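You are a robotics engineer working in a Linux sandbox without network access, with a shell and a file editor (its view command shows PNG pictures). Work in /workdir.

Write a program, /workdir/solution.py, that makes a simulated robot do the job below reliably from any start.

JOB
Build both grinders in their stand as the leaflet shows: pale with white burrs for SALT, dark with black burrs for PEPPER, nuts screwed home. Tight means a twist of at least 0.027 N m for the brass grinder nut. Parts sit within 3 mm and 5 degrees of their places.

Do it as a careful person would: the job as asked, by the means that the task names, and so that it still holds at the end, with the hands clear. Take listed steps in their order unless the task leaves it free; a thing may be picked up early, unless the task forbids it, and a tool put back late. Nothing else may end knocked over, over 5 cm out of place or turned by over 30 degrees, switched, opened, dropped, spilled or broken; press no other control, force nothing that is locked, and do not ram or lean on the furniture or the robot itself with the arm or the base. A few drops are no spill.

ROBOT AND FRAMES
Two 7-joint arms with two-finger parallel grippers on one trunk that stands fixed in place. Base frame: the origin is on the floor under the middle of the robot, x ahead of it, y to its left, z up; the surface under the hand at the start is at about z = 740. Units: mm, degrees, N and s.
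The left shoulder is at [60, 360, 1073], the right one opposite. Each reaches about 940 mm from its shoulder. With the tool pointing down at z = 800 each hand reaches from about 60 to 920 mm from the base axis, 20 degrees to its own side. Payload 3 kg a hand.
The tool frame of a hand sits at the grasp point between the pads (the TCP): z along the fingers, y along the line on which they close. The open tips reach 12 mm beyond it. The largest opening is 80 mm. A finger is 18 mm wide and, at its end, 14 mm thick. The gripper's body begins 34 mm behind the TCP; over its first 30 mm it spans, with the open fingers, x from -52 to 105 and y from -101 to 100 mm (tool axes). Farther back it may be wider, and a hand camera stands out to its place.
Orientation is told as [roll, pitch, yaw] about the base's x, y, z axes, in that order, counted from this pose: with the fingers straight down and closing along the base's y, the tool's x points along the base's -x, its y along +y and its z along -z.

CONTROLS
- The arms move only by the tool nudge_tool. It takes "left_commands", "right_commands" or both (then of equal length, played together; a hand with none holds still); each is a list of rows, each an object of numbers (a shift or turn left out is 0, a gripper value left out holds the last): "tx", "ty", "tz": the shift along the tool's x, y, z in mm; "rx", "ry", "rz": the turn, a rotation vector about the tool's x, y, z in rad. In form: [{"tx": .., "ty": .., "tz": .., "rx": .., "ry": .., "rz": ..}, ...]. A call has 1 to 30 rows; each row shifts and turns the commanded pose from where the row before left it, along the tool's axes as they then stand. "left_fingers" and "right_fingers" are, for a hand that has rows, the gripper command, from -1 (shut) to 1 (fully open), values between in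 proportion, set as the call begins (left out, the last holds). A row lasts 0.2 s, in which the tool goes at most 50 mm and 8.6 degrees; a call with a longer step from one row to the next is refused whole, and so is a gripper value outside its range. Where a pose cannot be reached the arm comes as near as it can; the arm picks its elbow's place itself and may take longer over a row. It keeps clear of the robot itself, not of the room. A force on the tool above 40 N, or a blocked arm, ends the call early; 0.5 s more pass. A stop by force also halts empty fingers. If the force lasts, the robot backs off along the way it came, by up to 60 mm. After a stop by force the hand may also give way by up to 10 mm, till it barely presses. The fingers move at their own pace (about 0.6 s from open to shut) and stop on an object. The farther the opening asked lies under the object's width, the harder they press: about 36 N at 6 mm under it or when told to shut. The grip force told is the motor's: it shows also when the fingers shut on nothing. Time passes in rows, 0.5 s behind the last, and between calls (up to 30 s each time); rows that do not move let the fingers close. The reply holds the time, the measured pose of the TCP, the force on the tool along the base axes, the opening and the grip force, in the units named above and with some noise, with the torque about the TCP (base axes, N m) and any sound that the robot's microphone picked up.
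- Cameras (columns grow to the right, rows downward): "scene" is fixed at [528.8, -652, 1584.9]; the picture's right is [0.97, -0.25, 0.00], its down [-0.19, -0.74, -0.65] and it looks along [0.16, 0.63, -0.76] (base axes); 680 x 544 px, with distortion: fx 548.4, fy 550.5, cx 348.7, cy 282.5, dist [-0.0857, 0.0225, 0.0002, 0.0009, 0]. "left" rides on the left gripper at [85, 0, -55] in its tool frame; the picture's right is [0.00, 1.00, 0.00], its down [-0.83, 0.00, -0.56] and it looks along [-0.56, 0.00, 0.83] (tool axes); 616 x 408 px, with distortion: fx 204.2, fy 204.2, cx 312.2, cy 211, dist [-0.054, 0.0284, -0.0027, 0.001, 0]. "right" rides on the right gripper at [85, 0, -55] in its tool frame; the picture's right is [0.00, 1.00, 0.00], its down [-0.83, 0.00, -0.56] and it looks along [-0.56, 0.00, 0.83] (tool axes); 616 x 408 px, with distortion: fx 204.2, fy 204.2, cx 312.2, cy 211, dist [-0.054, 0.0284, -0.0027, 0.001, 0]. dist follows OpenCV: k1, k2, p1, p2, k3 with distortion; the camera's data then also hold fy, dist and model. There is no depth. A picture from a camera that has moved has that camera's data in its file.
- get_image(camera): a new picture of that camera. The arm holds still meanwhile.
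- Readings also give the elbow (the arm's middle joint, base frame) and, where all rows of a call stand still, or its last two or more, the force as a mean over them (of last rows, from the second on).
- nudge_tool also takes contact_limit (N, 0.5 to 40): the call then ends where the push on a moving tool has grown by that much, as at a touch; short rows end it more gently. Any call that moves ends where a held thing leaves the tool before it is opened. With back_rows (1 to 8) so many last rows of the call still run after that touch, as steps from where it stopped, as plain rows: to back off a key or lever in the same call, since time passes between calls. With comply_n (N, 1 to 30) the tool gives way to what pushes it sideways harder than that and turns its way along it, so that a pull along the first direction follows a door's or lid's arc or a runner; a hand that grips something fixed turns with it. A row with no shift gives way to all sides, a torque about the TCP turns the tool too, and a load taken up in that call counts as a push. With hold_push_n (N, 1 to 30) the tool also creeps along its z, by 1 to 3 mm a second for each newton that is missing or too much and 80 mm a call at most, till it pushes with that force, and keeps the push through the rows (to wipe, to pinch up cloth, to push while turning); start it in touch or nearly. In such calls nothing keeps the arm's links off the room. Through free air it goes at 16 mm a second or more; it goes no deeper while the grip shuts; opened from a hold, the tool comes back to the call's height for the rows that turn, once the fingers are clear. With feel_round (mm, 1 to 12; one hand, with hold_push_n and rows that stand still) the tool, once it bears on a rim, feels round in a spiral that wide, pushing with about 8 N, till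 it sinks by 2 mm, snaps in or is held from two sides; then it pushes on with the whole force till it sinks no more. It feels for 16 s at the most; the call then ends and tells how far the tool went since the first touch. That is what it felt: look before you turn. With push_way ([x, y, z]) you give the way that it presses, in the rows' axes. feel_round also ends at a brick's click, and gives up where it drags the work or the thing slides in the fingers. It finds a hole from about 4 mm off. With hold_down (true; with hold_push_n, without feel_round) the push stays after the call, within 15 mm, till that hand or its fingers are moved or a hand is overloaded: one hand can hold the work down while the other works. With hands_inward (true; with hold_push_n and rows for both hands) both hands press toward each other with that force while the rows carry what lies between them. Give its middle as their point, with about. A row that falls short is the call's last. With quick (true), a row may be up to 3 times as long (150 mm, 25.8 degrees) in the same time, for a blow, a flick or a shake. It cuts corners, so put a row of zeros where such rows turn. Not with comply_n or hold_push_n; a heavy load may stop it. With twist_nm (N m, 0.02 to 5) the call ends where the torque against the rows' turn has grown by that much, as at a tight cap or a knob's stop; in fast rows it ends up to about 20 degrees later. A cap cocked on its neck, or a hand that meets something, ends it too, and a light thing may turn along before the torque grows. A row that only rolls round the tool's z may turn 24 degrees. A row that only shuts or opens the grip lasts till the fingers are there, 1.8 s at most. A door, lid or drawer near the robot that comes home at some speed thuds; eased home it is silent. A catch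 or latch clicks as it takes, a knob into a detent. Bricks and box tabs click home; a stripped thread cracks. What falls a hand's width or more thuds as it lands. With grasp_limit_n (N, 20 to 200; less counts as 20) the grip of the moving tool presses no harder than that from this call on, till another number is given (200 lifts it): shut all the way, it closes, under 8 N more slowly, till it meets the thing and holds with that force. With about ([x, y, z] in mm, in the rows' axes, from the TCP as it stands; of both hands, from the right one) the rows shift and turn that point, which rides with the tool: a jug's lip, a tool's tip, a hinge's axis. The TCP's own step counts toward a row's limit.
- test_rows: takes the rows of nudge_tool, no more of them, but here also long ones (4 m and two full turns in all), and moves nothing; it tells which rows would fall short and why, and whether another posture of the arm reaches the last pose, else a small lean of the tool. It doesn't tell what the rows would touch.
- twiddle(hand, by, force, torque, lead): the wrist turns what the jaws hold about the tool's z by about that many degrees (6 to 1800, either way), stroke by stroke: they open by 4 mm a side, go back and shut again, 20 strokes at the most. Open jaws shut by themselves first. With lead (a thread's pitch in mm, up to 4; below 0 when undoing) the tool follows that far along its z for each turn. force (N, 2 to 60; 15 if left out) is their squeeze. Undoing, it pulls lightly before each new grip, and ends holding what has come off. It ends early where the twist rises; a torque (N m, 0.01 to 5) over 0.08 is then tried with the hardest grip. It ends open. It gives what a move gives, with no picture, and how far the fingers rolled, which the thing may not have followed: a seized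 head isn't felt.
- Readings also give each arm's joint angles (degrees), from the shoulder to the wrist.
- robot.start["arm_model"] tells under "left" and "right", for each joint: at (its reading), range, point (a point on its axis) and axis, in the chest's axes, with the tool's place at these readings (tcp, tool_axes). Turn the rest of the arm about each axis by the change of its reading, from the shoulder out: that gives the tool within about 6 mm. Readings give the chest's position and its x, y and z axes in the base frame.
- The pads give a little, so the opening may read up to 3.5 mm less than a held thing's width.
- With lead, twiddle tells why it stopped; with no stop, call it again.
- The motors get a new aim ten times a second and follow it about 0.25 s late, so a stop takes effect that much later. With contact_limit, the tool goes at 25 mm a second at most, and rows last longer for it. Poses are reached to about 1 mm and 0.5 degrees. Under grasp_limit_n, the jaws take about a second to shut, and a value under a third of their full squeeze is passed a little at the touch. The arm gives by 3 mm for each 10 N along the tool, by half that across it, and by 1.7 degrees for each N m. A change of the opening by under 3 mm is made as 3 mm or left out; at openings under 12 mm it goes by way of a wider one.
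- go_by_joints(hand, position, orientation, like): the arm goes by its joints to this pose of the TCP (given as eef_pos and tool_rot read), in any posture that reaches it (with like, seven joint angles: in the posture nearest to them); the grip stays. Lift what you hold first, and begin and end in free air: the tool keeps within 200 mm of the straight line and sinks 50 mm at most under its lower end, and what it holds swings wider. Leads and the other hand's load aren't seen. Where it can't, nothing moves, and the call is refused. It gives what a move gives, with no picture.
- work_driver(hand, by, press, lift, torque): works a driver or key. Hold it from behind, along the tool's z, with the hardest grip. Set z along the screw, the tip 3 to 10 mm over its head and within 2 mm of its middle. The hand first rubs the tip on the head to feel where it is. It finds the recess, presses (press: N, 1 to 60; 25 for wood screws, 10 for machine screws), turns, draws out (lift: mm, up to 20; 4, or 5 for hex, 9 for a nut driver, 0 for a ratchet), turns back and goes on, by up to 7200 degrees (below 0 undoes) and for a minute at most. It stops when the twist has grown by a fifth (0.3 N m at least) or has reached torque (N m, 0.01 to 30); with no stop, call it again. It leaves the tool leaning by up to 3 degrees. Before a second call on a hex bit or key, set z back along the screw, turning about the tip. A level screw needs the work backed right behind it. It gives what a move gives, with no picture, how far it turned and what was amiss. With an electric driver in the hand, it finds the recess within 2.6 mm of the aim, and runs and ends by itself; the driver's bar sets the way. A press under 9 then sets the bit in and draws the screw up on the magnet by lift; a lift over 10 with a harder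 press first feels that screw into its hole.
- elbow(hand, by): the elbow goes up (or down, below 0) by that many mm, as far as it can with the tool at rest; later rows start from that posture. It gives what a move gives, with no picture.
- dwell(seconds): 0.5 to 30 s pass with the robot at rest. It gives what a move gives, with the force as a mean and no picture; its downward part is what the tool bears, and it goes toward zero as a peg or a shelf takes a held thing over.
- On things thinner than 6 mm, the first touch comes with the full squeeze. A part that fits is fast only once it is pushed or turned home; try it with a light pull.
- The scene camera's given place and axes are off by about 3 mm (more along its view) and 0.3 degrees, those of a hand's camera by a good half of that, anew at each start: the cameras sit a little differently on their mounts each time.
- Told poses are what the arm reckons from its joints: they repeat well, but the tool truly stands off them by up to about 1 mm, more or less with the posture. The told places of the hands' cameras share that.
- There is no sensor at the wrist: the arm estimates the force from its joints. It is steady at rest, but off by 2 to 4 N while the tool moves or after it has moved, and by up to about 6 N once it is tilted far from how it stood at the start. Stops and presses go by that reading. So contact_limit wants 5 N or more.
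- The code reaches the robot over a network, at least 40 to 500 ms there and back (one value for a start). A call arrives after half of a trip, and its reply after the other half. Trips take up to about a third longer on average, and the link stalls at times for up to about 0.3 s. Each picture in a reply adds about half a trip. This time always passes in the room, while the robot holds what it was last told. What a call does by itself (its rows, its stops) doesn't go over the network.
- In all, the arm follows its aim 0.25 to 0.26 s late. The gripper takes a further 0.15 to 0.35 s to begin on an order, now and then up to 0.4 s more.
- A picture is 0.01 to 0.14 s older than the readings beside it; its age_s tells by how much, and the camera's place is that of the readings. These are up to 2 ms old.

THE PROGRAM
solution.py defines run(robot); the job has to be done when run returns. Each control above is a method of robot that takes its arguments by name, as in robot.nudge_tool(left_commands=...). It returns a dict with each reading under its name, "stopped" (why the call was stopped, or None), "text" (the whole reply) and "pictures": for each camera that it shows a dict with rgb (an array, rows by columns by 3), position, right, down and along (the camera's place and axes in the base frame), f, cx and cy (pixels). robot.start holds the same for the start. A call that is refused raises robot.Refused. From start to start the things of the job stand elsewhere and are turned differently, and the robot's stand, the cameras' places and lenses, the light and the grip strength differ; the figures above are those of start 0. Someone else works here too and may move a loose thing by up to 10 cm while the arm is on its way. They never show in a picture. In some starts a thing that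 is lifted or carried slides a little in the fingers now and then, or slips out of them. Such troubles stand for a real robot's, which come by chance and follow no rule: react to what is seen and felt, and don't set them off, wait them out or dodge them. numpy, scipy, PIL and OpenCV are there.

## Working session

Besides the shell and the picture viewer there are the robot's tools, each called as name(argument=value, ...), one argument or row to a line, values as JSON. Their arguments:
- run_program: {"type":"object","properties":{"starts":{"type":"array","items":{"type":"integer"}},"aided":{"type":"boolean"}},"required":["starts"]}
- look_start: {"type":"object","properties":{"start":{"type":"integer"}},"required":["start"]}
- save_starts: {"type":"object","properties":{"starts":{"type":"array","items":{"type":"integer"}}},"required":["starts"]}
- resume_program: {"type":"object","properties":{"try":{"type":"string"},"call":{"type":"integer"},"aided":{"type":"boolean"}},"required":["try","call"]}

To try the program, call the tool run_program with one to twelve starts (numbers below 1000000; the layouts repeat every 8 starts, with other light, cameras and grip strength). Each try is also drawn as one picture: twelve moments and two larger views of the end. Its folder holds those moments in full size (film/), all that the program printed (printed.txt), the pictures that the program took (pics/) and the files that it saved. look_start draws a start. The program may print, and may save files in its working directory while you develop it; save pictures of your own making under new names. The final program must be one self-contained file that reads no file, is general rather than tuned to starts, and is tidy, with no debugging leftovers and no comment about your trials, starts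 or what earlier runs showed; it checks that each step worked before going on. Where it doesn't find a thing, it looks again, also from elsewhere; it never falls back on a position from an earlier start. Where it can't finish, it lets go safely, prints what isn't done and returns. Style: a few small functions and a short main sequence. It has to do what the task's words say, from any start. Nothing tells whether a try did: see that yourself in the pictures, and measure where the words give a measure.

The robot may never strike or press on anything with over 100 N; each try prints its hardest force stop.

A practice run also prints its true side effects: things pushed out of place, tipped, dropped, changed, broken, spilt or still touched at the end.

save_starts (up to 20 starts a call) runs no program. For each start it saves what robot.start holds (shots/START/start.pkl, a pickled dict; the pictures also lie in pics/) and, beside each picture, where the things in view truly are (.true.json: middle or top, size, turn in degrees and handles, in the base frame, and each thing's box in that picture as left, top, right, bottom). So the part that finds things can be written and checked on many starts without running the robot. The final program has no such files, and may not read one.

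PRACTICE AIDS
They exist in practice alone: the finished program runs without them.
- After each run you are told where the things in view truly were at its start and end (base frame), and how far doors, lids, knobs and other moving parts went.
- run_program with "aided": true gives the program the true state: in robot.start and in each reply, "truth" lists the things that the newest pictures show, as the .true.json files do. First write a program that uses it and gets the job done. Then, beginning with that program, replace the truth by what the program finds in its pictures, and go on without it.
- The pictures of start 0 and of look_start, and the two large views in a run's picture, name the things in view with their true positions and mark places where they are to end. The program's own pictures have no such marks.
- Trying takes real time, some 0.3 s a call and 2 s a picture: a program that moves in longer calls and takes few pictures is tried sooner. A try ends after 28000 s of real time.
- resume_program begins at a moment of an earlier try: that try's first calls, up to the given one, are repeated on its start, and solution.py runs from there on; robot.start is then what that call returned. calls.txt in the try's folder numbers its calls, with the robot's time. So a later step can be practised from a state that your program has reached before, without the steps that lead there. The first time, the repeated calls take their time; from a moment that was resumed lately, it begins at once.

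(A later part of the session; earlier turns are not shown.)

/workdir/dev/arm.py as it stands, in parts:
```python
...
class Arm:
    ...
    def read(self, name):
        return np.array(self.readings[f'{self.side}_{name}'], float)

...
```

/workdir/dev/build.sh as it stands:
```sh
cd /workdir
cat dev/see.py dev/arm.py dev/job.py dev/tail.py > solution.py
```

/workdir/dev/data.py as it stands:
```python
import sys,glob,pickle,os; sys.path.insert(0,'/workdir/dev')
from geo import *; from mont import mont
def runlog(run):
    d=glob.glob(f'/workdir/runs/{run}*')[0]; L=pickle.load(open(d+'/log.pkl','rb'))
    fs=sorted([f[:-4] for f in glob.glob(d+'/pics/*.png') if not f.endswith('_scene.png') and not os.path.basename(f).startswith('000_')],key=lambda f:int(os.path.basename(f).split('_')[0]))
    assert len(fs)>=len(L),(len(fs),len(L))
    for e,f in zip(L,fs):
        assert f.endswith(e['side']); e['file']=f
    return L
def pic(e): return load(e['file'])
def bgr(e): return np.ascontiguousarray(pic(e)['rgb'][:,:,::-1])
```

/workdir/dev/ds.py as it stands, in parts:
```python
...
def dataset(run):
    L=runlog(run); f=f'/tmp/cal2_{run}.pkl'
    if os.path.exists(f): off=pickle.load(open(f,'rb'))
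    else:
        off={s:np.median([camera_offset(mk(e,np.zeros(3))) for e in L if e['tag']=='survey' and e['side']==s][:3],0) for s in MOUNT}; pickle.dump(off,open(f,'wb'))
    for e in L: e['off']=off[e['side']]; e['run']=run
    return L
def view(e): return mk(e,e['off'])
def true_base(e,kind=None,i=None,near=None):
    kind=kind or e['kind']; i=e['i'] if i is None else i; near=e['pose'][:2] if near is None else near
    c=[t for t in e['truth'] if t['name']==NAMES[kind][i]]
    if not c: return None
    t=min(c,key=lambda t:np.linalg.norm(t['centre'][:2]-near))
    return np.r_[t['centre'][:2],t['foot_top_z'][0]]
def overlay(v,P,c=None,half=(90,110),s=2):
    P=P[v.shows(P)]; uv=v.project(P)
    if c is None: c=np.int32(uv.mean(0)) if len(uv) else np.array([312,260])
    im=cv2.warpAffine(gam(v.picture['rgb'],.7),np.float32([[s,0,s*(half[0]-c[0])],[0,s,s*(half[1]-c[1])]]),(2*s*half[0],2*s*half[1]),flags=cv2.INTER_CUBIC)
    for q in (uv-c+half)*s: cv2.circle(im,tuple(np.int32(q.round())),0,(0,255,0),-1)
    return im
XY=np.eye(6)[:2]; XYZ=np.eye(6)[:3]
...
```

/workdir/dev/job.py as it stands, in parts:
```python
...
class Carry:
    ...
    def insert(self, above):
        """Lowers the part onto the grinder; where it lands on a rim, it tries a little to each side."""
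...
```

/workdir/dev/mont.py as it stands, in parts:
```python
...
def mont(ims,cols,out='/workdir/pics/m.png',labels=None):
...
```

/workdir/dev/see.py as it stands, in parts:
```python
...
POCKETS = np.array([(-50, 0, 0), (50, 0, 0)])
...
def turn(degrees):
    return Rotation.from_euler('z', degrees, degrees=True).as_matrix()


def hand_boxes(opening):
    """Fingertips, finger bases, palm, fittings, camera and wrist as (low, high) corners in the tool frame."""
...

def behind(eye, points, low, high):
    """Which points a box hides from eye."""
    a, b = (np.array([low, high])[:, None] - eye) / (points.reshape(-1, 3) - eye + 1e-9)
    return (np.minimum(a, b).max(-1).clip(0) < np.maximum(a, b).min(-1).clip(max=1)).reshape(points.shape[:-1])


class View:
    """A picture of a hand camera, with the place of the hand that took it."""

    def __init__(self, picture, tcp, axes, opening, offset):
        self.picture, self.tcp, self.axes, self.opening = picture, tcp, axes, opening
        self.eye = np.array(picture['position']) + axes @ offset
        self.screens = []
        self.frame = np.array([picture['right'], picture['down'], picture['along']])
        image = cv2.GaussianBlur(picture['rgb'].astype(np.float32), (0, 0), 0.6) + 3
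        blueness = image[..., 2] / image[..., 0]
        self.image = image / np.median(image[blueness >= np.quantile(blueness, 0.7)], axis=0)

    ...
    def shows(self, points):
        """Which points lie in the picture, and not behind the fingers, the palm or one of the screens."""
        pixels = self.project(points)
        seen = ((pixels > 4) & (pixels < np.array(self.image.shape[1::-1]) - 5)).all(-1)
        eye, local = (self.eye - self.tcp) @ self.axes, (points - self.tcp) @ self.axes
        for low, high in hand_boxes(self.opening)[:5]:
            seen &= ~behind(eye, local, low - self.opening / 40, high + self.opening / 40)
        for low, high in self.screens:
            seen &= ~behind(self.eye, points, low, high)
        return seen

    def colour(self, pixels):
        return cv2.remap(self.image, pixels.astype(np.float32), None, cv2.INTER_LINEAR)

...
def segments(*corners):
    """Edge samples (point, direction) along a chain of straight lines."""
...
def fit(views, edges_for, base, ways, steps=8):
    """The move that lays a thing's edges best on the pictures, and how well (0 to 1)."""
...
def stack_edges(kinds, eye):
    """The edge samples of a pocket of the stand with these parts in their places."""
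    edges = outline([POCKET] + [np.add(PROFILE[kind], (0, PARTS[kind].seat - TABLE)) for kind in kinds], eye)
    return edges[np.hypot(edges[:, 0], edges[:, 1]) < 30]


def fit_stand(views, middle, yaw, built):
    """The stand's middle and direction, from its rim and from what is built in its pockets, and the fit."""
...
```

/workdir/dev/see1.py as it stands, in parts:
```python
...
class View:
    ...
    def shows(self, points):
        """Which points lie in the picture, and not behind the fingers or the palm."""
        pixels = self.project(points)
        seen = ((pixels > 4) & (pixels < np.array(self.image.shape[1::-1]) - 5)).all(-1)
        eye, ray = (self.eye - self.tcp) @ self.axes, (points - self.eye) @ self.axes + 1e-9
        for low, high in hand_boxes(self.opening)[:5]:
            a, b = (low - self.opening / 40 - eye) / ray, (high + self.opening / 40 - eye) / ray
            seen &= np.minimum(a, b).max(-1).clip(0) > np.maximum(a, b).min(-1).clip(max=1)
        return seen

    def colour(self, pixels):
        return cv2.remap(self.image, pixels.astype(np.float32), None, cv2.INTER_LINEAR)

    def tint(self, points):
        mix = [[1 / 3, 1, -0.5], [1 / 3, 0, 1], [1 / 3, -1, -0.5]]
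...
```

```bash
cd /workdir; grep -H "SLID\|OFF" runs/025_start*/dev.txt | grep -v "w 0.0" | cut -c10-170; echo; for n in 8 9 10 11 12 13 14 15; do echo -n "$n: "; awk '/PLAN/{if(k)printf "%s%s:%d ",substr(k,1,2),i,c; k=$3;i=$4;c=0} /push/{c++} END{print substr(k,1,2) i ":" c}' runs/025_start$n/dev.txt; done; cat > /tmp/t5.py <<'E'
import sys; sys.path.insert(0,'/workdir/dev')
from ds import *
ims=[]
for run in ('025_start15',):
  L=dataset(run); print(L[0]['off'],L[7]['off'])
  for e in [x for x in L if x.get('kind')=='foot' and x['i']==1 and x['tag'] in('target','entry')][:2]:
    v=view(e); b=e['base']; v.screens=[(b-[27,27,0],b+[27,27,22])]
    st=[t for t in e['truth'] if t['name']=='grinder stand'][0]; m0=np.r_[st['centre'][:2],740.]
    m,y,q=fit_stand([v],m0,st['yaw'],[['foot'],[]]); print(m,y,q,st)
    rim = segments(*[turn(y) @ (105 * u, 44 * w, 22) for u, w in ((1, 1), (-1, 1), (-1, -1), (1, -1), (1, 1))])
    E=np.vstack([rim]+[stack_edges(k,v.eye-m-at)+np.r_[at,0,0,0] for k,at in zip([['foot'],[]],POCKETS@turn(y).T)])[:,:3]+m
    ims.append(overlay(v,E,half=(150,110),s=2))
mont(ims,2,'/tmp/a.png')
E
python /tmp/t5.py
```

```text
start11/dev.txt:84    low q 0.11 w 70.0 err [-21.9  82.1   0. ] tilt 0 !! OFF
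start11/dev.txt:447    check q 0.38 w 27.7 err [-2.4  2.6  0. ] tilt 0 !! OFF
start12/dev.txt:91    low q 0.11 w 69.9 err [62.  1.  0.] tilt 0 !! OFF
start12/dev.txt:392    check q 0.47 w 27.8 err [-3.3  1.8  0. ] tilt 0 !! OFF
start8/dev.txt:314    check q 0.38 w 28.1 err [-3.3  1.5  0. ] tilt 0 !! OFF
start9/dev.txt:333    check q 0.41 w 28.1 err [-4.1 -1.6  0. ] tilt 0 !! OFF
start9/dev.txt:857    check q 0.12 w 34.4 err [ -2.6  -4.5 126.5] tilt 167 !! OFF

8: fo0:1 fo1:1 sh0:1 sh1:1 ri0:1 ri1:1 sp0:1 sp1:1 bo1:0
9: fo0:1 fo1:1 sh0:1 sh1:1 ri0:1 ri1:1 sp0:1 sp1:1 bo1:1 bo0:1 cr0:2 cr1:2 nu0:1 nu1:1
10: fo0:1 fo1:1 sh0:1 sh1:1 ri0:1 ri1:1 sp0:1 sp1:11 bo1:0
11: fo0:1 fo1:0 fo1:6 sh0:1 sh1:1 ri0:1 ri1:0 ri1:1 sp0:1 sp1:1 bo1:1 bo0:1 cr0:2 cr1:6 nu0:1 nu1:1
12: fo0:1 fo1:0 fo1:5 sh0:1 sh1:1 ri0:1 ri1:1 sp0:1 sp1:1 bo1:1 bo0:1 cr0:2 cr1:2 nu0:1 nu1:1
13: fo0:1 fo1:1 sh0:1 sh1:1 ri0:1 ri1:1 sp0:1 sp1:1 bo1:1 bo0:1 cr0:2 cr1:2 nu0:1 nu1:1
14: fo0:4 fo1:1 sh0:1 sh1:1 ri0:1 ri1:1 sp0:1 sp1:1 bo1:1 bo0:1 cr0:0 cr0:2 cr1:2 nu0:1 nu1:1
15: fo0:1 fo1:15 fo1:15 fo1:0 fo1:5 sh0:0 sh0:0 sh0:0 sh0:0 sh0:0
[-0.45 -0.25  4.59] [-1.67 -0.12 -0.85]
[790.14 -44.34 740.  ] -77.50196201225 0.5578418 {'name': 'grinder stand', 'centre': [790.0, -44.0, 751.0], 'size': [210.0, 88.0, 22.0], 'yaw': -77.0, 'tilt': 0, 'foot_top_z': [740.0, 762.0]}
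[792.4 -44.2 740. ] -75.6615914675 0.4946023 {'name': 'grinder stand', 'centre': [790.0, -44.0, 751.0], 'size': [210.0, 88.0, 22.0], 'yaw': -77.0, 'tilt': 0, 'foot_top_z': [740.0, 762.0]}
```

View /tmp/a.png

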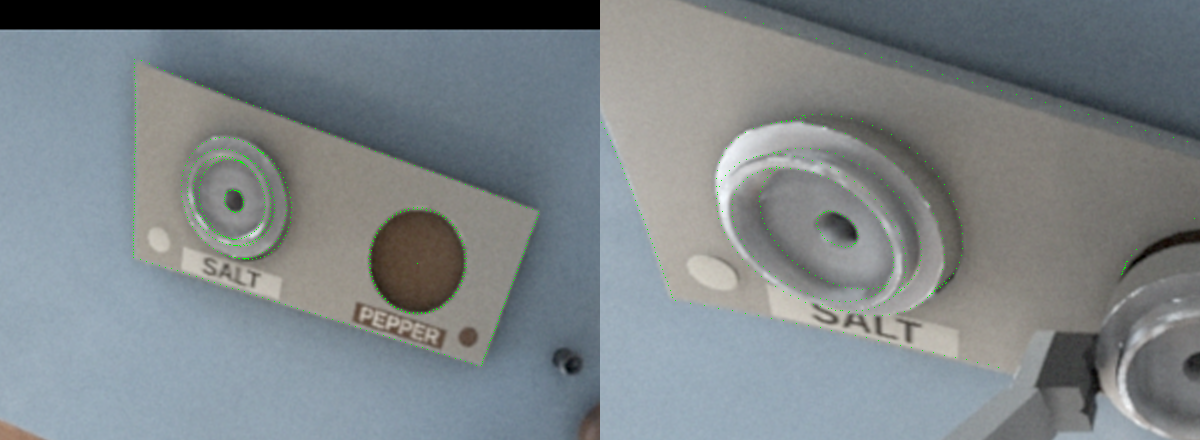

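```bash
cd /workdir; python - <<'E'
s=open('dev/see.py').read()
old=s[s.index('def behind('):s.index('class View:')]
s=s.replace(old,'')
s=s.replace("        self.screens = []\n","        self.screens = []  # level discs (x, y, z, radius) that hide what lies behind them\n")
old=s[s.index("        eye, local = (self.eye"):s.index("    def colour")]
s=s.replace(old,'''        eye, ray = (self.eye - self.tcp) @ self.axes, (points - self.eye) @ self.axes + 1e-9
        for low, high in hand_boxes(self.opening)[:5]:
            a, b = (low - self.opening / 40 - eye) / ray, (high + self.opening / 40 - eye) / ray
            seen &= np.minimum(a, b).max(-1).clip(0) > np.maximum(a, b).min(-1).clip(max=1)
        for *middle, radius in self.screens:
            share = (middle[2] - self.eye[2]) / (points[..., 2:] - self.eye[2])
            seen &= np.linalg.norm(self.eye + share * (points - self.eye) - middle, axis=-1) > radius
        return seen

''')
open('dev/see.py','w').write(s)
E
cat > /tmp/t6.py <<'E'
import sys; sys.path.insert(0,'/workdir/dev')
from ds import *
np.set_printoptions(precision=1)
R=[]
for run in ['025_start%d'%k for k in range(8,16)]:
  L=dataset(run)
  for i in (0,1):
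    es=[x for x in L if x.get('kind')=='foot' and x['i']==i]; ck=[x for x in es if x['tag']=='check'][0]; seat=true_base(ck)
    for a,b in zip(es,es[1:]):
      if a['tag']=='target' and b['tag']=='entry':
        built=[['foot']*i,[]]; V=[]
        for e in (a,b):
            v=view(e); v.screens=[(*(e['base']+[0,0,z]),28) for z in np.linspace(0,22,6)]; V.append(v)
        st=[t for t in a['truth'] if t['name']=='grinder stand'][0]; m0=np.r_[st['centre'][:2],740.]
        pk=lambda m,y,q:m+turn(y)@POCKETS[i]
        T=pk(*fit_stand(V[:1],m0,st['yaw'],built)); J=pk(*fit_stand(V,m0,st['yaw'],built))
        T2=T+fit(V[:1],lambda eye:stack_edges([],eye),T,1.5*XY,4)[0][:3]
        mv,q=fit(V[1:],lambda eye:stack_edges([],eye),T,1.5*XY,4); P=T+mv[:3]
        he=(b['base']-true_base(b))[:2]; H=turn(b['pose'][3])[:2,:2]
        r=[((x-seat)[:2]-he)@H for x in (T,T2,J,P)]; R.append(r); print(run[-2:],i,*r,round(q,2))
R=np.array(R); np.set_printoptions(precision=2); print(R.mean(0),R.std(0),np.sqrt((R**2).sum(-1).mean(0)))
E
python /tmp/t6.py
```

```text
t8 0 [-1.   0.4] [-1.6  0.2] [-0.7  0.2] [-0.5  0.2] 0.52
t8 1 [ 0.7 -0.2] [0.8 0.4] [ 0.2 -0.4] [ 0.2 -0.4] 0.67
t9 0 [0.7 0.2] [0.7 0.3] [0.4 0.2] [0.6 0.8] 0.47
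t9 1 [-0.7  0.7] [-0.5  1.2] [-0.8  0.2] [-0.4  0.3] 0.42
10 0 [ 0.1 -0. ] [ 0.1 -0. ] [-0.1 -0.1] [-0.1  0. ] 0.6
10 1 [ 0.6 -0.3] [0.7 0. ] [ 0.4 -0.5] [-0.1  0.2] 0.67
11 0 [0.5 0.2] [0.3 0.3] [ 0.5 -0.1] [0.3 0. ] 0.72
11 1 [-0.  -0.1] [0.1 0.2] [-0.2 -0.1] [-0.2 -0.2] 0.65Traceback (most recent call last):
  File "/tmp/t6.py", line 6, in <module>
    L=dataset(run)
  File "/workdir/dev/ds.py", line 13, in dataset
    L=runlog(run); f=f'/tmp/cal2_{run}.pkl'
  File "/workdir/dev/data.py", line 8, in runlog
    assert f.endswith(e['side']); e['file']=f
           ~~~~~~~~~~^^^^^^^^^^^
AssertionError
```

```bash
cd /workdir; python - <<'E'
s=open('dev/data.py').read()
s=s.replace('''    for e,f in zip(L,fs):
        assert f.endswith(e['side']); e['file']=f
''','''    for k,e in enumerate(L):
        f=fs[e.get('n',k)]
        if not f.endswith(e['side']): return L[:k]
        e['file']=f
''').replace("    assert len(fs)>=len(L),(len(fs),len(L))\n","")
open('dev/data.py','w').write(s)
E
python /tmp/t6.py | tail -14
```

```text
13 1 [-0.7  0.1] [-0.5  0.4] [-0.7 -0.3] [-0.7 -0.6] 0.52
14 0 [-0.  -0.1] [-0.2 -0. ] [ 0.2 -0.9] [ 0.5 -0.8] 0.5
14 1 [-1.8  0.2] [-1.9  0.3] [-1.6 -0. ] [-2. -2.] 0.0
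15 0 [-0.8 -1.1] [-0.9 -1.1] [-0.5 -1. ] [ 0.1 -1. ] 0.72
15 1 [1.6 0.2] [1.4 0.2] [1.6 0. ] [1.7 0.2] 0.54
15 1 [1.2 1.1] [1.  1.1] [1.3 0.8] [1.3 0.7] 0.4
15 1 [0.9 1.2] [0.8 1.2] [0.9 1.1] [0.8 1.2] 0.58
[[ 0.1   0.18]
 [ 0.01  0.3 ]
 [ 0.08 -0.02]
 [ 0.15 -0.15]] [[0.85 0.52]
 [0.87 0.51]
 [0.77 0.5 ]
 [0.79 0.74]] [1.02 1.05 0.93 1.1 ]
```

```bash
cd /workdir; ls; ls dev; wc -l dev/*.py; cat dev/build.sh; cat dev/see.py
```

```text
dev
pics
runs
shots
solution.py
start0
aided.py
aided2.py
arm.py
base.py
build.sh
cal.py
data.py
ds.py
geo.py
job.py
k2.py
kin.py
layouts.pkl
mont.py
motion.py
motion_old.py
plan0.py
probe.py
prof.py
see.py
see1.py
see2.py
surv.py
sv.py
tail.py
   162 dev/aided.py
   167 dev/aided2.py
   157 dev/arm.py
    89 dev/base.py
    22 dev/cal.py
    12 dev/data.py
    33 dev/ds.py
    38 dev/geo.py
   396 dev/job.py
    20 dev/k2.py
    40 dev/kin.py
    15 dev/mont.py
    94 dev/motion.py
    94 dev/motion_old.py
    69 dev/plan0.py
    33 dev/probe.py
    40 dev/prof.py
   292 dev/see.py
   234 dev/see1.py
   251 dev/see2.py
    14 dev/surv.py
    25 dev/sv.py
    45 dev/tail.py
  2342 total
cd /workdir
cat dev/see.py dev/arm.py dev/job.py dev/tail.py > solution.py
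import contextlib
import itertools
from typing import NamedTuple

import cv2
import numpy as np
from scipy.spatial.transform import Rotation

TABLE = 740.0
X, Y, Z, ROLL, PITCH, YAW = np.eye(6)


class Part(NamedTuple):
    """How a part is handled. The heights are those of its underside."""
    width: float  # where it is gripped
    tips: float  # how far above its underside the fingertips are
    entry: float  # where it meets what it goes onto
    stop: float  # how far down a straight push takes it
    seat: float  # where it ends
    leans: tuple  # least, best and greatest lean of the hand


PARTS = {
    'foot': Part(54, 9.5, 762, 754, 754, (0, 10, 30)),
    'shaft': Part(6, 104, 770, 759, 759, (0, 25, 45)),
    'ring': Part(34, 3.5, 902, 862, 770, (0, 20, 40)),
    'spring': Part(14, 4.5, 902, 860, 785, (0, 20, 40)),
    'body': Part(50, 70, 776, 770, 770, (45, 45, 45)),
    'crown': Part(52, 9, 902, 890, 853, (0, 15, 40)),
    'nut': Part(20, 3.5, 902, 897.5, 897.5, (0, 15, 40)),
}

# Half sections of the round parts: (radius, height), up the outside and down the bore.
PROFILE = {
    'foot': [(27, 0), (27, 16), (21, 16), (21, 22), (18, 22), (18, 16), (5, 16), (5, 0)],
    'shaft': [(4, 0), (4, 14), (12, 14), (7.4, 29), (3.8, 29), (3.8, 131), (3, 131), (3, 142), (0, 142)],
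    'ring': [(16.6, 0), (16.6, 18), (13.2, 18), (13.2, 0)],
    'spring': [(7, 0), (7, 22), (5.4, 22), (5.4, 0)],
    'body': [(27, 0), (27, 19), (21.5, 46), (21.5, 57), (25, 80), (24.5, 90), (12.5, 90), (12.5, 0)],
    'crown': [(10, 0), (10, 7), (20.5, 7), (26.7, 17.7), (26.7, 27), (23.8, 32), (14.4, 39), (4.5, 39), (4.5, 0)],
    'nut': [(5, 0), (5, 4.5), (10, 4.5), (10, 13.7), (6.8, 17), (0, 17)],
}
POCKET = [(39, 0), (39, 22), (27.5, 22), (27.5, 14), (0, 14), (0, 0)]
POCKETS = np.array([(-50, 0, 0), (50, 0, 0)])

# Colours against the table top: (lightness, warmth, yellowness).
TINT = {
    'table': (-0.15, -0.02, 0), 'stand': (0.09, 0.34, -0.01), 'block': (-0.4, 0.92, 0.04), 'steel': (0.02, 0.25, -0.03),
    'white': (0.25, 0.3, -0.01), 'black': (-1.9, -0.1, -0.02), 'dusky': (-1.15, 0.15, -0.03),
    'pale': (-0.05, 0.75, 0.05), 'dark': (-0.85, 0.65, -0.07), 'brass': (-0.2, 1.2, 0.24),
}

# How each part looks from above: rings of (inner radius, outer radius, colour).
LOOKS = {
    'foot': 2 * [[(7, 25, 'steel'), (20, 26, 'solid'), (30, 35, 'table')]],
    'shaft': [[(0, 9, burr), (16, 22, 'block')] for burr in ('white', 'dusky')],
    'ring': [[(0, 8, 'dusky'), (13, 16, 'white'), (20, 25, 'table')], [(0, 12, 'black'), (20, 25, 'table')]],
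    'spring': 2 * [[(0, 5, 'dusky'), (9, 15, 'table')]],
    'body': [[(0, 22, wood), (22, 27, 'solid'), (31, 36, 'table')] for wood in ('pale', 'dark')],
    'crown': [[(0, 22, wood), (22, 27, 'solid'), (30, 35, 'table')] for wood in ('pale', 'dark')],
    'nut': 2 * [[(0, 7, 'brass'), (13, 18, 'table')]],
}
CELL = 2.0
GRID = np.stack(np.meshgrid(np.arange(560, 1060, CELL), np.arange(-540, 540, CELL), TABLE + 18, indexing='ij'), -1)[:, :, 0]


def turn(degrees):
    return Rotation.from_euler('z', degrees, degrees=True).as_matrix()


def hand_boxes(opening):
    """Fingertips, finger bases, palm, fittings, camera and wrist as (low, high) corners in the tool frame."""
    gap = opening / 2
    finger = np.array([[(-10, gap, -8), (9, gap + 14, 12)], [(-11, gap + 6, -34), (11, gap + 27, -8)]])
    rest = [[(-22, -103, -65), (22, 103, -34)], [(-31, -103, -103), (31, 103, -65)], [(-52, -17, -73), (-28, 17, -37)],
            [(78, -15, -78), (110, 15, -43)], [(30, -6, -90), (80, 6, -60)], [(-45, -92, -175), (45, 92, -103)],
            [(-75, -75, -260), (75, 75, -175)]]
    return np.vstack([finger, np.sort(finger * [1, -1, 1], axis=1), rest])


class View:
    """A picture of a hand camera, with the place of the hand that took it."""

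    def __init__(self, picture, tcp, axes, opening, offset):
        self.picture, self.tcp, self.axes, self.opening = picture, tcp, axes, opening
        self.eye = np.array(picture['position']) + axes @ offset
        self.screens = []  # level discs (x, y, z, radius) that hide what lies behind them
        self.frame = np.array([picture['right'], picture['down'], picture['along']])
        image = cv2.GaussianBlur(picture['rgb'].astype(np.float32), (0, 0), 0.6) + 3
        blueness = image[..., 2] / image[..., 0]
        self.image = image / np.median(image[blueness >= np.quantile(blueness, 0.7)], axis=0)

    def project(self, points):
        p, (k1, k2, p1, p2, k3) = self.picture, self.picture['dist']
        local = (points - self.eye) @ self.frame.T
        x, y = np.moveaxis(local[..., :2] / np.maximum(local[..., 2:], 1), -1, 0)
        r2 = x * x + y * y
        bend = 1 + r2 * (k1 + r2 * (k2 + r2 * k3)) + 2 * (p1 * y + p2 * x)
        return np.stack([(x * bend + p2 * r2) * p['f'] + p['cx'], (y * bend + p1 * r2) * p['fy'] + p['cy']], -1)

    def shows(self, points):
        """Which points lie in the picture, and not behind the fingers, the palm or one of the screens."""
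        pixels = self.project(points)
        seen = ((pixels > 4) & (pixels < np.array(self.image.shape[1::-1]) - 5)).all(-1)
        eye, ray = (self.eye - self.tcp) @ self.axes, (points - self.eye) @ self.axes + 1e-9
        for low, high in hand_boxes(self.opening)[:5]:
            a, b = (low - self.opening / 40 - eye) / ray, (high + self.opening / 40 - eye) / ray
            seen &= np.minimum(a, b).max(-1).clip(0) > np.maximum(a, b).min(-1).clip(max=1)
        for *middle, radius in self.screens:
            share = (middle[2] - self.eye[2]) / (points[..., 2:] - self.eye[2])
            seen &= np.linalg.norm(self.eye + share * (points - self.eye) - middle, axis=-1) > radius
        return seen

    def colour(self, pixels):
        return cv2.remap(self.image, pixels.astype(np.float32), None, cv2.INTER_LINEAR)

    def tint(self, points):
        mix = [[1 / 3, 1, -0.5], [1 / 3, 0, 1], [1 / 3, -1, -0.5]]
        return np.log(self.colour(self.project(points)).clip(0.01)) @ mix


def likeness(tints, name):
    spread = np.add((0.45, 0.12, 0.07), 0.12 * np.abs(TINT[name]))
    return np.exp(-0.5 * (((tints - TINT[name]) / spread) ** 2).sum(-1))


def segments(*corners):
    """Edge samples (point, direction) along a chain of straight lines."""
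    edges = []
    for a, b in itertools.pairwise(np.array(corners, float)):
        length = np.linalg.norm(b - a)
        along = np.arange(0.5, length, max(1.2, length / 60))[:, None] / length
        edges.append(np.c_[a + along * (b - a), 0 * along + (b - a) / length])
    return np.vstack(edges)


def creases(profile, eye):
    """Edge samples (point, direction) on the silhouette and the sharp rims of a round part, as seen from eye."""
    shape = np.array([(0, profile[0][1]), *profile], float)
    angle = np.linspace(0, 2 * np.pi, 72, endpoint=False)
    outward = np.c_[np.cos(angle), np.sin(angle), 0 * angle]
    around = np.cross([0, 0, 1], outward)
    points = shape[:, :1, None] * outward + shape[:, 1:, None] * [0, 0, 1]
    normal = np.cross(around, np.diff(points, axis=0))
    normal /= np.linalg.norm(normal, axis=-1, keepdims=True)
    facing = ((eye - points[:-1]) * normal).sum(-1) > 0
    sharp = (normal[1:] * normal[:-1]).sum(-1) < 0.5
    thinned = np.arange(72) % np.where(shape[1:-1, :1] < 0.4 * shape[:, 0].max(), 2, 1) == 0
    i, j = np.nonzero(thinned & ((facing[1:] != facing[:-1]) | (facing[1:] & sharp)))
    sides = [segments(*points[k + 1:k + 3, n]) for k, n in np.argwhere(facing[1:] != np.roll(facing[1:], 1, 1))]
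    return np.vstack([np.c_[points[i + 1, j], around[j]], *sides])


def outline(profiles, eye):
    """The edge samples that eye can see of round parts on one axis."""
    edges = np.vstack([creases(profile, eye) for profile in profiles])
    solid = np.zeros((400, 80), np.uint8)
    for profile in profiles:
        cv2.fillPoly(solid, [np.int32(2 * np.array(profile) + 0.5)], 1)
    ray = eye - edges[:, :3]
    path = edges[:, :3] + np.arange(1, 90)[:, None, None] * ray / np.linalg.norm(ray, axis=1)[:, None]
    cells = np.float32(2 * np.dstack([np.hypot(path[..., 0], path[..., 1]), path[..., 2]]))
    return edges[~cv2.remap(cv2.erode(solid, np.ones((3, 3))), cells, None, cv2.INTER_NEAREST).any(0)]


def contrast(view, edges, base, moves, soft=0.25):
    """For each small move (shift, turn) of the edges about base, how plainly the picture shows each edge sample."""
    if len(edges) < 10:
        return np.zeros((len(moves), 0))
    run = view.project(base + edges[:, :3] + edges[:, 3:]) - view.project(base + edges[:, :3])
    across = 0.8 * run[:, ::-1] * [1, -1] / np.linalg.norm(run, axis=1)[:, None]
    turned = edges[:, :3] @ Rotation.from_rotvec(-moves[:, 3:], degrees=True).as_matrix()
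    pixels = view.project(base + turned + moves[:, None, :3])
    step = np.linalg.norm(view.colour(pixels + across) - view.colour(pixels - across), axis=-1)
    return step / (step + soft)


def search(score, ways, steps):
    """The best mix of the given ways, each used between -1 and 1 times, and its score."""
    grid = np.array(list(itertools.product(np.linspace(-1, 1, 2 * steps + 1), repeat=len(ways)))) @ ways
    near = np.array(list(itertools.product((0, -1, 1), repeat=len(ways)))) @ ways / steps
    best = grid[score(grid).argmax()]
    for size in 0.7 ** np.arange(2, 10):
        values = score(best + size * near)
        best = best + size * near[values.argmax()]
    return best, values.max()


def fit(views, edges_for, base, ways, steps=8):
    """The move that lays a thing's edges best on the pictures, and how well (0 to 1)."""
    models = [(view, edges_for(view.eye - base)) for view in views]
    models = [(view, edges[view.shows(base + edges[:, :3])]) for view, edges in models]

    def score(moves):
        marks = np.hstack([contrast(view, edges, base, moves) for view, edges in models])
        return marks.sum(1) / max(marks.shape[1], 40)

    return search(score, np.array(ways), steps)


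def locate(views, kind, base, ways, steps=8):
    """Where the underside of a part is, looked for round base, and the fit."""
    move, quality = fit(views, lambda eye: outline([PROFILE[kind]], eye), base, ways, steps)
    return base + move[:3], quality


def camera_offset(view):
    """How far the camera sits off its told place, in the tool frame, from where it sees the finger pads."""
    pad = np.array([(8.5, 2, 9.3), (8.5, 9.5, 9.3), (8.5, 9.5, -4.8), (-10.6, 9.5, -4.8), (-10.6, 0, -4.8)])
    pad[:, 1] += view.opening / 2
    edges = np.vstack([segments(*(pad * [1, side, 1]) @ view.axes.T) for side in (1, -1)])
    move, _ = search(lambda moves: contrast(view, edges, view.tcp, moves, 0.6).mean(1), 7 * np.array([X, Y, Z]), 9)
    return -move[:3] @ view.axes


def plan_view(views):
    """The table from straight above: a map for each colour. A cell is bare table if any one picture shows it so."""
    layers = []
    for view in views:
        ray = GRID - view.eye
        seen = view.shows(GRID) & (np.hypot(ray[..., 0], ray[..., 1]) < -1.05 * ray[..., 2])
        layers.append(np.where(seen[..., None], view.tint(GRID), np.nan))
    layers = np.ma.masked_invalid(layers)
    tints = np.ma.median(layers, axis=0).filled(0)
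    plan = {name: likeness(tints, name) for name in TINT}
    plan['table'] = 1.0 * (likeness(layers, 'table').max(0).filled(1) > 0.3)
    plan['solid'] = 1 - plan['table']
    return plan


def match(plan, patches):
    """How well each cell fits the middle of a pattern of (mask, colour) patches."""
    return np.prod([cv2.filter2D(plan[tint], -1, mask / mask.sum()).clip(0) for mask, tint in patches], axis=0)


def stack_edges(kinds, eye):
    """The edge samples of a pocket of the stand with these parts in their places."""
    edges = outline([POCKET] + [np.add(PROFILE[kind], (0, PARTS[kind].seat - TABLE)) for kind in kinds], eye)
    return edges[np.hypot(edges[:, 0], edges[:, 1]) < 30]


def fit_stand(views, middle, yaw, built):
    """The stand's middle and direction, from its rim and from what is built in its pockets, and the fit."""
    rim = segments(*[turn(yaw) @ (105 * u, 44 * v, 22) for u, v in ((1, 1), (-1, 1), (-1, -1), (1, -1), (1, 1))])
    pockets = POCKETS @ turn(yaw).T

    def edges_for(eye):
        return np.vstack([rim] + [stack_edges(kinds, eye - at) + np.r_[at, 0, 0, 0] for kinds, at in zip(built, pockets)])

    move, quality = fit(views, edges_for, middle, [6 * X, 6 * Y, 3 * YAW], 4)
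    return middle + move[:3], yaw + move[5], quality


def find_stand(views, plan, built):
    """The stand's middle, the direction from its SALT pocket (white dot) to its PEPPER pocket, and the fit."""
    cells = np.stack(np.mgrid[-64:65, -64:65], -1) * CELL
    found = []
    for yaw in range(0, 180, 4):
        u, v = np.moveaxis(abs(cells @ turn(yaw)[:2, :2]), -1, 0)
        beyond = np.maximum(u - 105, v - 44)
        score = match(plan, [((beyond < -2) & (np.hypot(u - 50, v) > 31), 'stand'), (abs(beyond - 7) < 4, 'table')])
        found.append((score.max(), yaw, score.argmax()))
    _, yaw, cell = max(found)
    middle, yaw, _ = fit_stand(views, np.r_[GRID.reshape(-1, 3)[cell, :2], TABLE], yaw, [[], []])

    def marks(yaw):
        dots = middle + np.array([[(-92, -31, 22), (92, -31, 22)]]) @ turn(yaw).T
        return np.median([view.tint(dots)[0, :, 0] @ [1, -1] for view in views if view.shows(dots).all()] or 0)

    return fit_stand(views, middle, max((yaw, yaw - 180), key=marks), built)


def sightings(views, plan, kind, i):
    """The likeliest places of a loose part, as (merit, place of its underside)."""
    radius = np.hypot(*np.mgrid[-22:23, -22:23]) * CELL
    score = match(plan, [((radius >= inner) & (radius <= outer), tint) for inner, outer, tint in LOOKS[kind][i]])
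    for _ in range(4):
        cell = np.unravel_index(score.argmax(), score.shape)
        near = sorted(views, key=lambda view: np.linalg.norm(view.eye - GRID[cell]))[:4]
        base, quality = locate(near, kind, np.r_[GRID[cell][:2], TABLE + 7 * (kind == 'shaft')], [7 * X, 7 * Y], 5)
        if quality > 0.38 and score[cell] > 0.14:
            yield quality * score[cell], base
        score[np.linalg.norm(GRID - GRID[cell], axis=-1) < 25] = 0


def gone(view, kind, base):
    """Whether the picture plainly shows bare table where a part stood."""
    radius, height = max(PROFILE[kind])
    points = base + [turn(angle) @ (0.7 * radius, 0, height) for angle in range(0, 360, 15)]
    ray = base - view.eye
    plain = np.hypot(*ray[:2]) < -ray[2] and view.shows(points).all()
    return plain and (likeness(view.tint(points[None]), 'table') > 0.4).mean() > 0.65
```

```bash
cd /workdir; cat dev/arm.py; cat dev/tail.py
```

```text
HIGH = 945.0  # an empty hand at this height clears everything on the table
REACH = 710.0


class Trouble(Exception):
    """A step did not work."""


def frame(heading, lean):
    """Tool axes with the camera on the side of heading and the fingers leaning that way."""
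    return Rotation.from_euler('ZY', [heading, -lean], degrees=True).as_matrix() * [1, -1, -1]


def shifted(pose, x=0, y=0, z=0, heading=0):
    return pose + [x, y, z, heading, 0]


def at_height(pose, z):
    return np.r_[pose[:2], z, pose[3:]]


def row(shift, axes, ahead):
    """The row that shifts a tool with these axes by shift (base frame) and turns it to the axes ahead."""
    values = np.r_[shift @ axes, Rotation.from_matrix(axes.T @ ahead).as_rotvec()]
    return dict(zip(('tx', 'ty', 'tz', 'rx', 'ry', 'rz'), values.tolist()))


class Arm:
    """One arm with its hand camera. A pose is [x, y, z, heading, lean] of the TCP."""

    def __init__(self, robot, side, readings):
        self.robot, self.side, self.readings = robot, side, readings
        self.sign = 1 if side == 'left' else -1
        self.home = np.array([580, 400 * self.sign, 1000, 0, 10.0])
        picture = robot.start['pictures'][side]
        self.mount = (picture['position'] - self.read('eef_pos')) @ self.axes
        self.offset = camera_offset(View(picture, self.read('eef_pos'), self.axes, self.width, np.zeros(3)))

    def read(self, name):
        return np.array(self.readings[f'{self.side}_{name}'], float)

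    @property
    def width(self):
        return float(self.read('grip_width'))

    @property
    def axes(self):
        return Rotation.from_euler('xyz', self.read('tool_rot'), degrees=True).as_matrix() * [-1, 1, -1]

    @property
    def pose(self):
        place, axes = self.read('eef_pos'), self.axes
        least = self.bearing(place) + 110 * self.sign - 180
        heading = (np.degrees(np.arctan2(axes[0, 1], -axes[1, 1])) - least) % 360 + least
        return np.r_[place, heading, np.degrees(np.arctan2(axes[2, 0], -axes[2, 2]))]

    def bearing(self, place):
        return np.degrees(np.arctan2(place[1] - 360 * self.sign, place[0] - 60))

    def stretch(self, pose):
        """How far the wrist would be from the shoulder."""
        along = frame(*pose[3:])[:, 2]
        wrist = pose[:3] - 210 * along - (60, 360 * self.sign, 1073)
        return np.hypot(wrist @ along, np.linalg.norm(np.cross(wrist, along)) - 88)

    def look(self):
        reply = self.robot.get_image(camera=self.side)
        self.truth = reply.get('truth')  #D
        picture = reply['pictures'][self.side]
        return View(picture, picture['position'] - self.axes @ self.mount, self.axes, self.width, self.offset)

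    def call(self, control, **arguments):
        """Runs a control and returns why it stopped, if it did."""
        self.readings.update(getattr(self.robot, control)(**arguments))
        trace(self, control, arguments)  #D
        return self.readings['stopped']

    def nudge(self, rows, width=None, **options):
        if width is not None:
            options[self.side + '_fingers'] = min(width, 80) / 40 - 1
        return self.call('nudge_tool', **{self.side + '_commands': rows}, **options)

    def play(self, rows, **options):
        for first in range(0, len(rows), 30):
            if self.nudge(rows[first:first + 30], **options):
                return

    def rows(self, path, step=40, swing=7):
        """Rows of at most step mm and swing degrees that lead through the poses of path."""
        last, axes, rows = self.pose, self.axes, []
        for goal in path:
            count = int(max(np.linalg.norm((goal - last)[:3]) / step, np.linalg.norm((goal - last)[3:]) / swing)) + 1
            for pose in np.linspace(last, goal, count + 1)[1:]:
                rows.append(row((goal - last)[:3] / count, axes, frame(*pose[3:])))
                axes = frame(*pose[3:])
            last = goal
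        return rows

    def reaches(self, path):
        return 'short' not in self.robot.test_rows(**{self.side + '_commands': self.rows(path, 900, 60)})['text']

    def move(self, goal, step=40, **options):
        for _ in range(2):
            self.play(self.rows([goal], step) + [{}], **options)
            if np.linalg.norm(self.pose - goal) < 6:
                return
        raise Trouble(f'the {self.side} hand does not get to {goal[:3].round()}')

    def settle(self, goal):
        for _ in range(4):
            self.move(goal, 20)
            if np.linalg.norm((self.pose - goal)[:2]) < 0.35:
                return

    def rise(self, height=HIGH):
        if self.pose[2] < height - 3:
            self.move(at_height(self.pose, height), 25)

    def travel(self, goal, **options):
        self.rise(goal[2])
        self.move(goal, 35, **options)

    def lower(self, height, step=1.5):
        """Goes straight down to height or to a light touch, and tells how far above height it is then."""
        way = height - self.pose[2]
        count = int(abs(way) / step) + 1
        self.play(count * [row(Z[:3] * way / count, self.axes, self.axes)], contact_limit=7)
        return self.pose[2] - height

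    def roll_to(self, pose, roll):
        """Spins the open hand back to pose, rolled about the fingers by roll degrees."""
        axes = frame(*pose[3:]) @ turn(roll)
        angle = Rotation.from_matrix(self.axes.T @ axes).as_rotvec(degrees=True)[2]
        count = int(abs(angle) / 20) + 1
        spun = self.axes @ turn(angle)
        self.nudge(count * [{'rz': np.radians(angle) / count}] + [row((pose - self.pose)[:3], spun, axes)])

    def press(self, push, rows, **options):
        return self.nudge(rows, hold_push_n=push, push_way=(-self.axes[2]).tolist(), **options)

    def grip(self, width, **options):
        for _ in range(2):
            self.nudge([{}], width, **options)

    def holds(self, width):
        return abs(self.width - width + 1) < 3 and self.read('gripper_force') > 12

    def swing_to(self, pose, joints):
        """Goes by the joints to a pose that needs another posture of the arm."""
        angles = Rotation.from_matrix(frame(*pose[3:]) * [-1, 1, -1]).as_euler('xyz', degrees=True)
        self.call('go_by_joints', hand=self.side, position=pose[:3].tolist(), orientation=angles.tolist(), like=joints)

    def park(self):
        if np.linalg.norm(self.pose - self.home) > 8:
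            self.travel(self.home)


import pickle
np.set_printoptions(precision=1, suppress=True, linewidth=200)
LOG = []; CLOCK = [0]
TRUE = {'foot':['grinder foot']*2,'shaft':['white burr shaft','black burr shaft'],'ring':['white burr ring','black burr ring'],'spring':['grinder spring']*2,'body':['pale grinder body','dark grinder body'],'crown':['pale grinder crown','dark grinder crown'],'nut':['brass grinder nut']*2}
SEEN = []
def say(*a):
    with open('dev.txt', 'a') as f: print(f'{CLOCK[0]:.0f}', *a, file=f)
def trace(arm, c, a):
    r = arm.readings; CLOCK[0] = r['t']
    if r['stopped'] and not ('contact_limit' in a and 'as much as was asked' in r['stopped']) and c != 'twiddle': say('     !! stop', c, r['stopped'][:150])
    for l in r['text'].split('\n'):
        if 'sound' in l.lower() or 'heard' in l.lower(): say('     !! sound', l[:120])
def truly(truth, name, near):
    c = [t for t in truth or [] if t['name'] == name]
    return min(c, key=lambda t: np.linalg.norm(np.subtract(t['centre'][:2], near[:2]))) if c else None
def note(tag, arm, carry=None, base=None, q=None, slid=None, better=None):
    e = dict(tag=tag, side=arm.side, truth=arm.truth, pose=arm.pose, axes=arm.axes, width=arm.width, t=CLOCK[0], base=base, q=q, slid=slid, better=better)
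    if carry: e.update(kind=carry.kind, i=carry.i, hold=carry.hold.copy())
    LOG.append(e); pickle.dump(LOG, open('log.pkl', 'wb')); SEEN[:] = arm.truth or []
    if base is None: return
    t = truly(arm.truth, TRUE[carry.kind if carry else 'nut'][carry.i if carry else 0], base)
    s = f'   {tag} q {q:.2f} w {arm.width}'
    if slid is not None: s += f' slid {slid - base} q {better:.2f}' + ' !! SLID' * bool(better > q + 0.06)
    if t:
        err = base - np.r_[t['centre'][:2], t['foot_top_z'][0]]
        s += f" err {err} tilt {t['tilt']}" + ' !! OFF' * bool(np.linalg.norm(err) > 3.5 or t['tilt'] > 2)
    say(s)
def note_survey(bench, q, wanted):
    T = [t for e in LOG[-12:] for t in e['truth'] or []]
    errs = {k: round(float(np.linalg.norm(np.subtract(t['centre'][:2], b[:2]))), 1) for k, b in bench.loose.items() if (t := truly(T, TRUE[k[0]][k[1]], b))}
    say('SURVEY stand', bench.middle, round(bench.yaw, 1), round(q, 2), 'max err', max(errs.values(), default=0), 'clutter', len(bench.clutter), *[f'!! MISSING {k}' for k in wanted if k not in bench.loose], *[f'!! WRONG {k} {v}' for k, v in errs.items() if v > 5])
def note_stand(bench, middle, yaw, q):
    say('     stand', (middle - bench.middle)[:2], round(yaw - bench.yaw, 1), round(q, 2))
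def note_axis(carry, axis):
    t = truly(SEEN, 'grinder foot', axis)
    if t and carry.kind != 'foot': say('     axis-foot', axis[:2] - t['centre'][:2])
def note_nut(arm, k, stopped):
    r = arm.readings; s = ''
    if (k % 8 == 0 or stopped) and arm.truth:
        arm.look(); note('turn', arm); n = truly(SEEN, 'brass grinder nut', arm.pose)
        c = min([t for t in SEEN if 'crown' in t['name']], key=lambda t: np.linalg.norm(np.subtract(t['centre'][:2], arm.pose[:2])), default=None)
        s = f"nut {n and (n['centre'], n['yaw'], n['tilt'], n['foot_top_z'])} crown {c and (c['centre'], c['yaw'], c['tilt'])}"
    if s or stopped: say('     twiddle', k, r.get('fingers rolled'), stopped and stopped[:40], arm.pose[:3], s)
```

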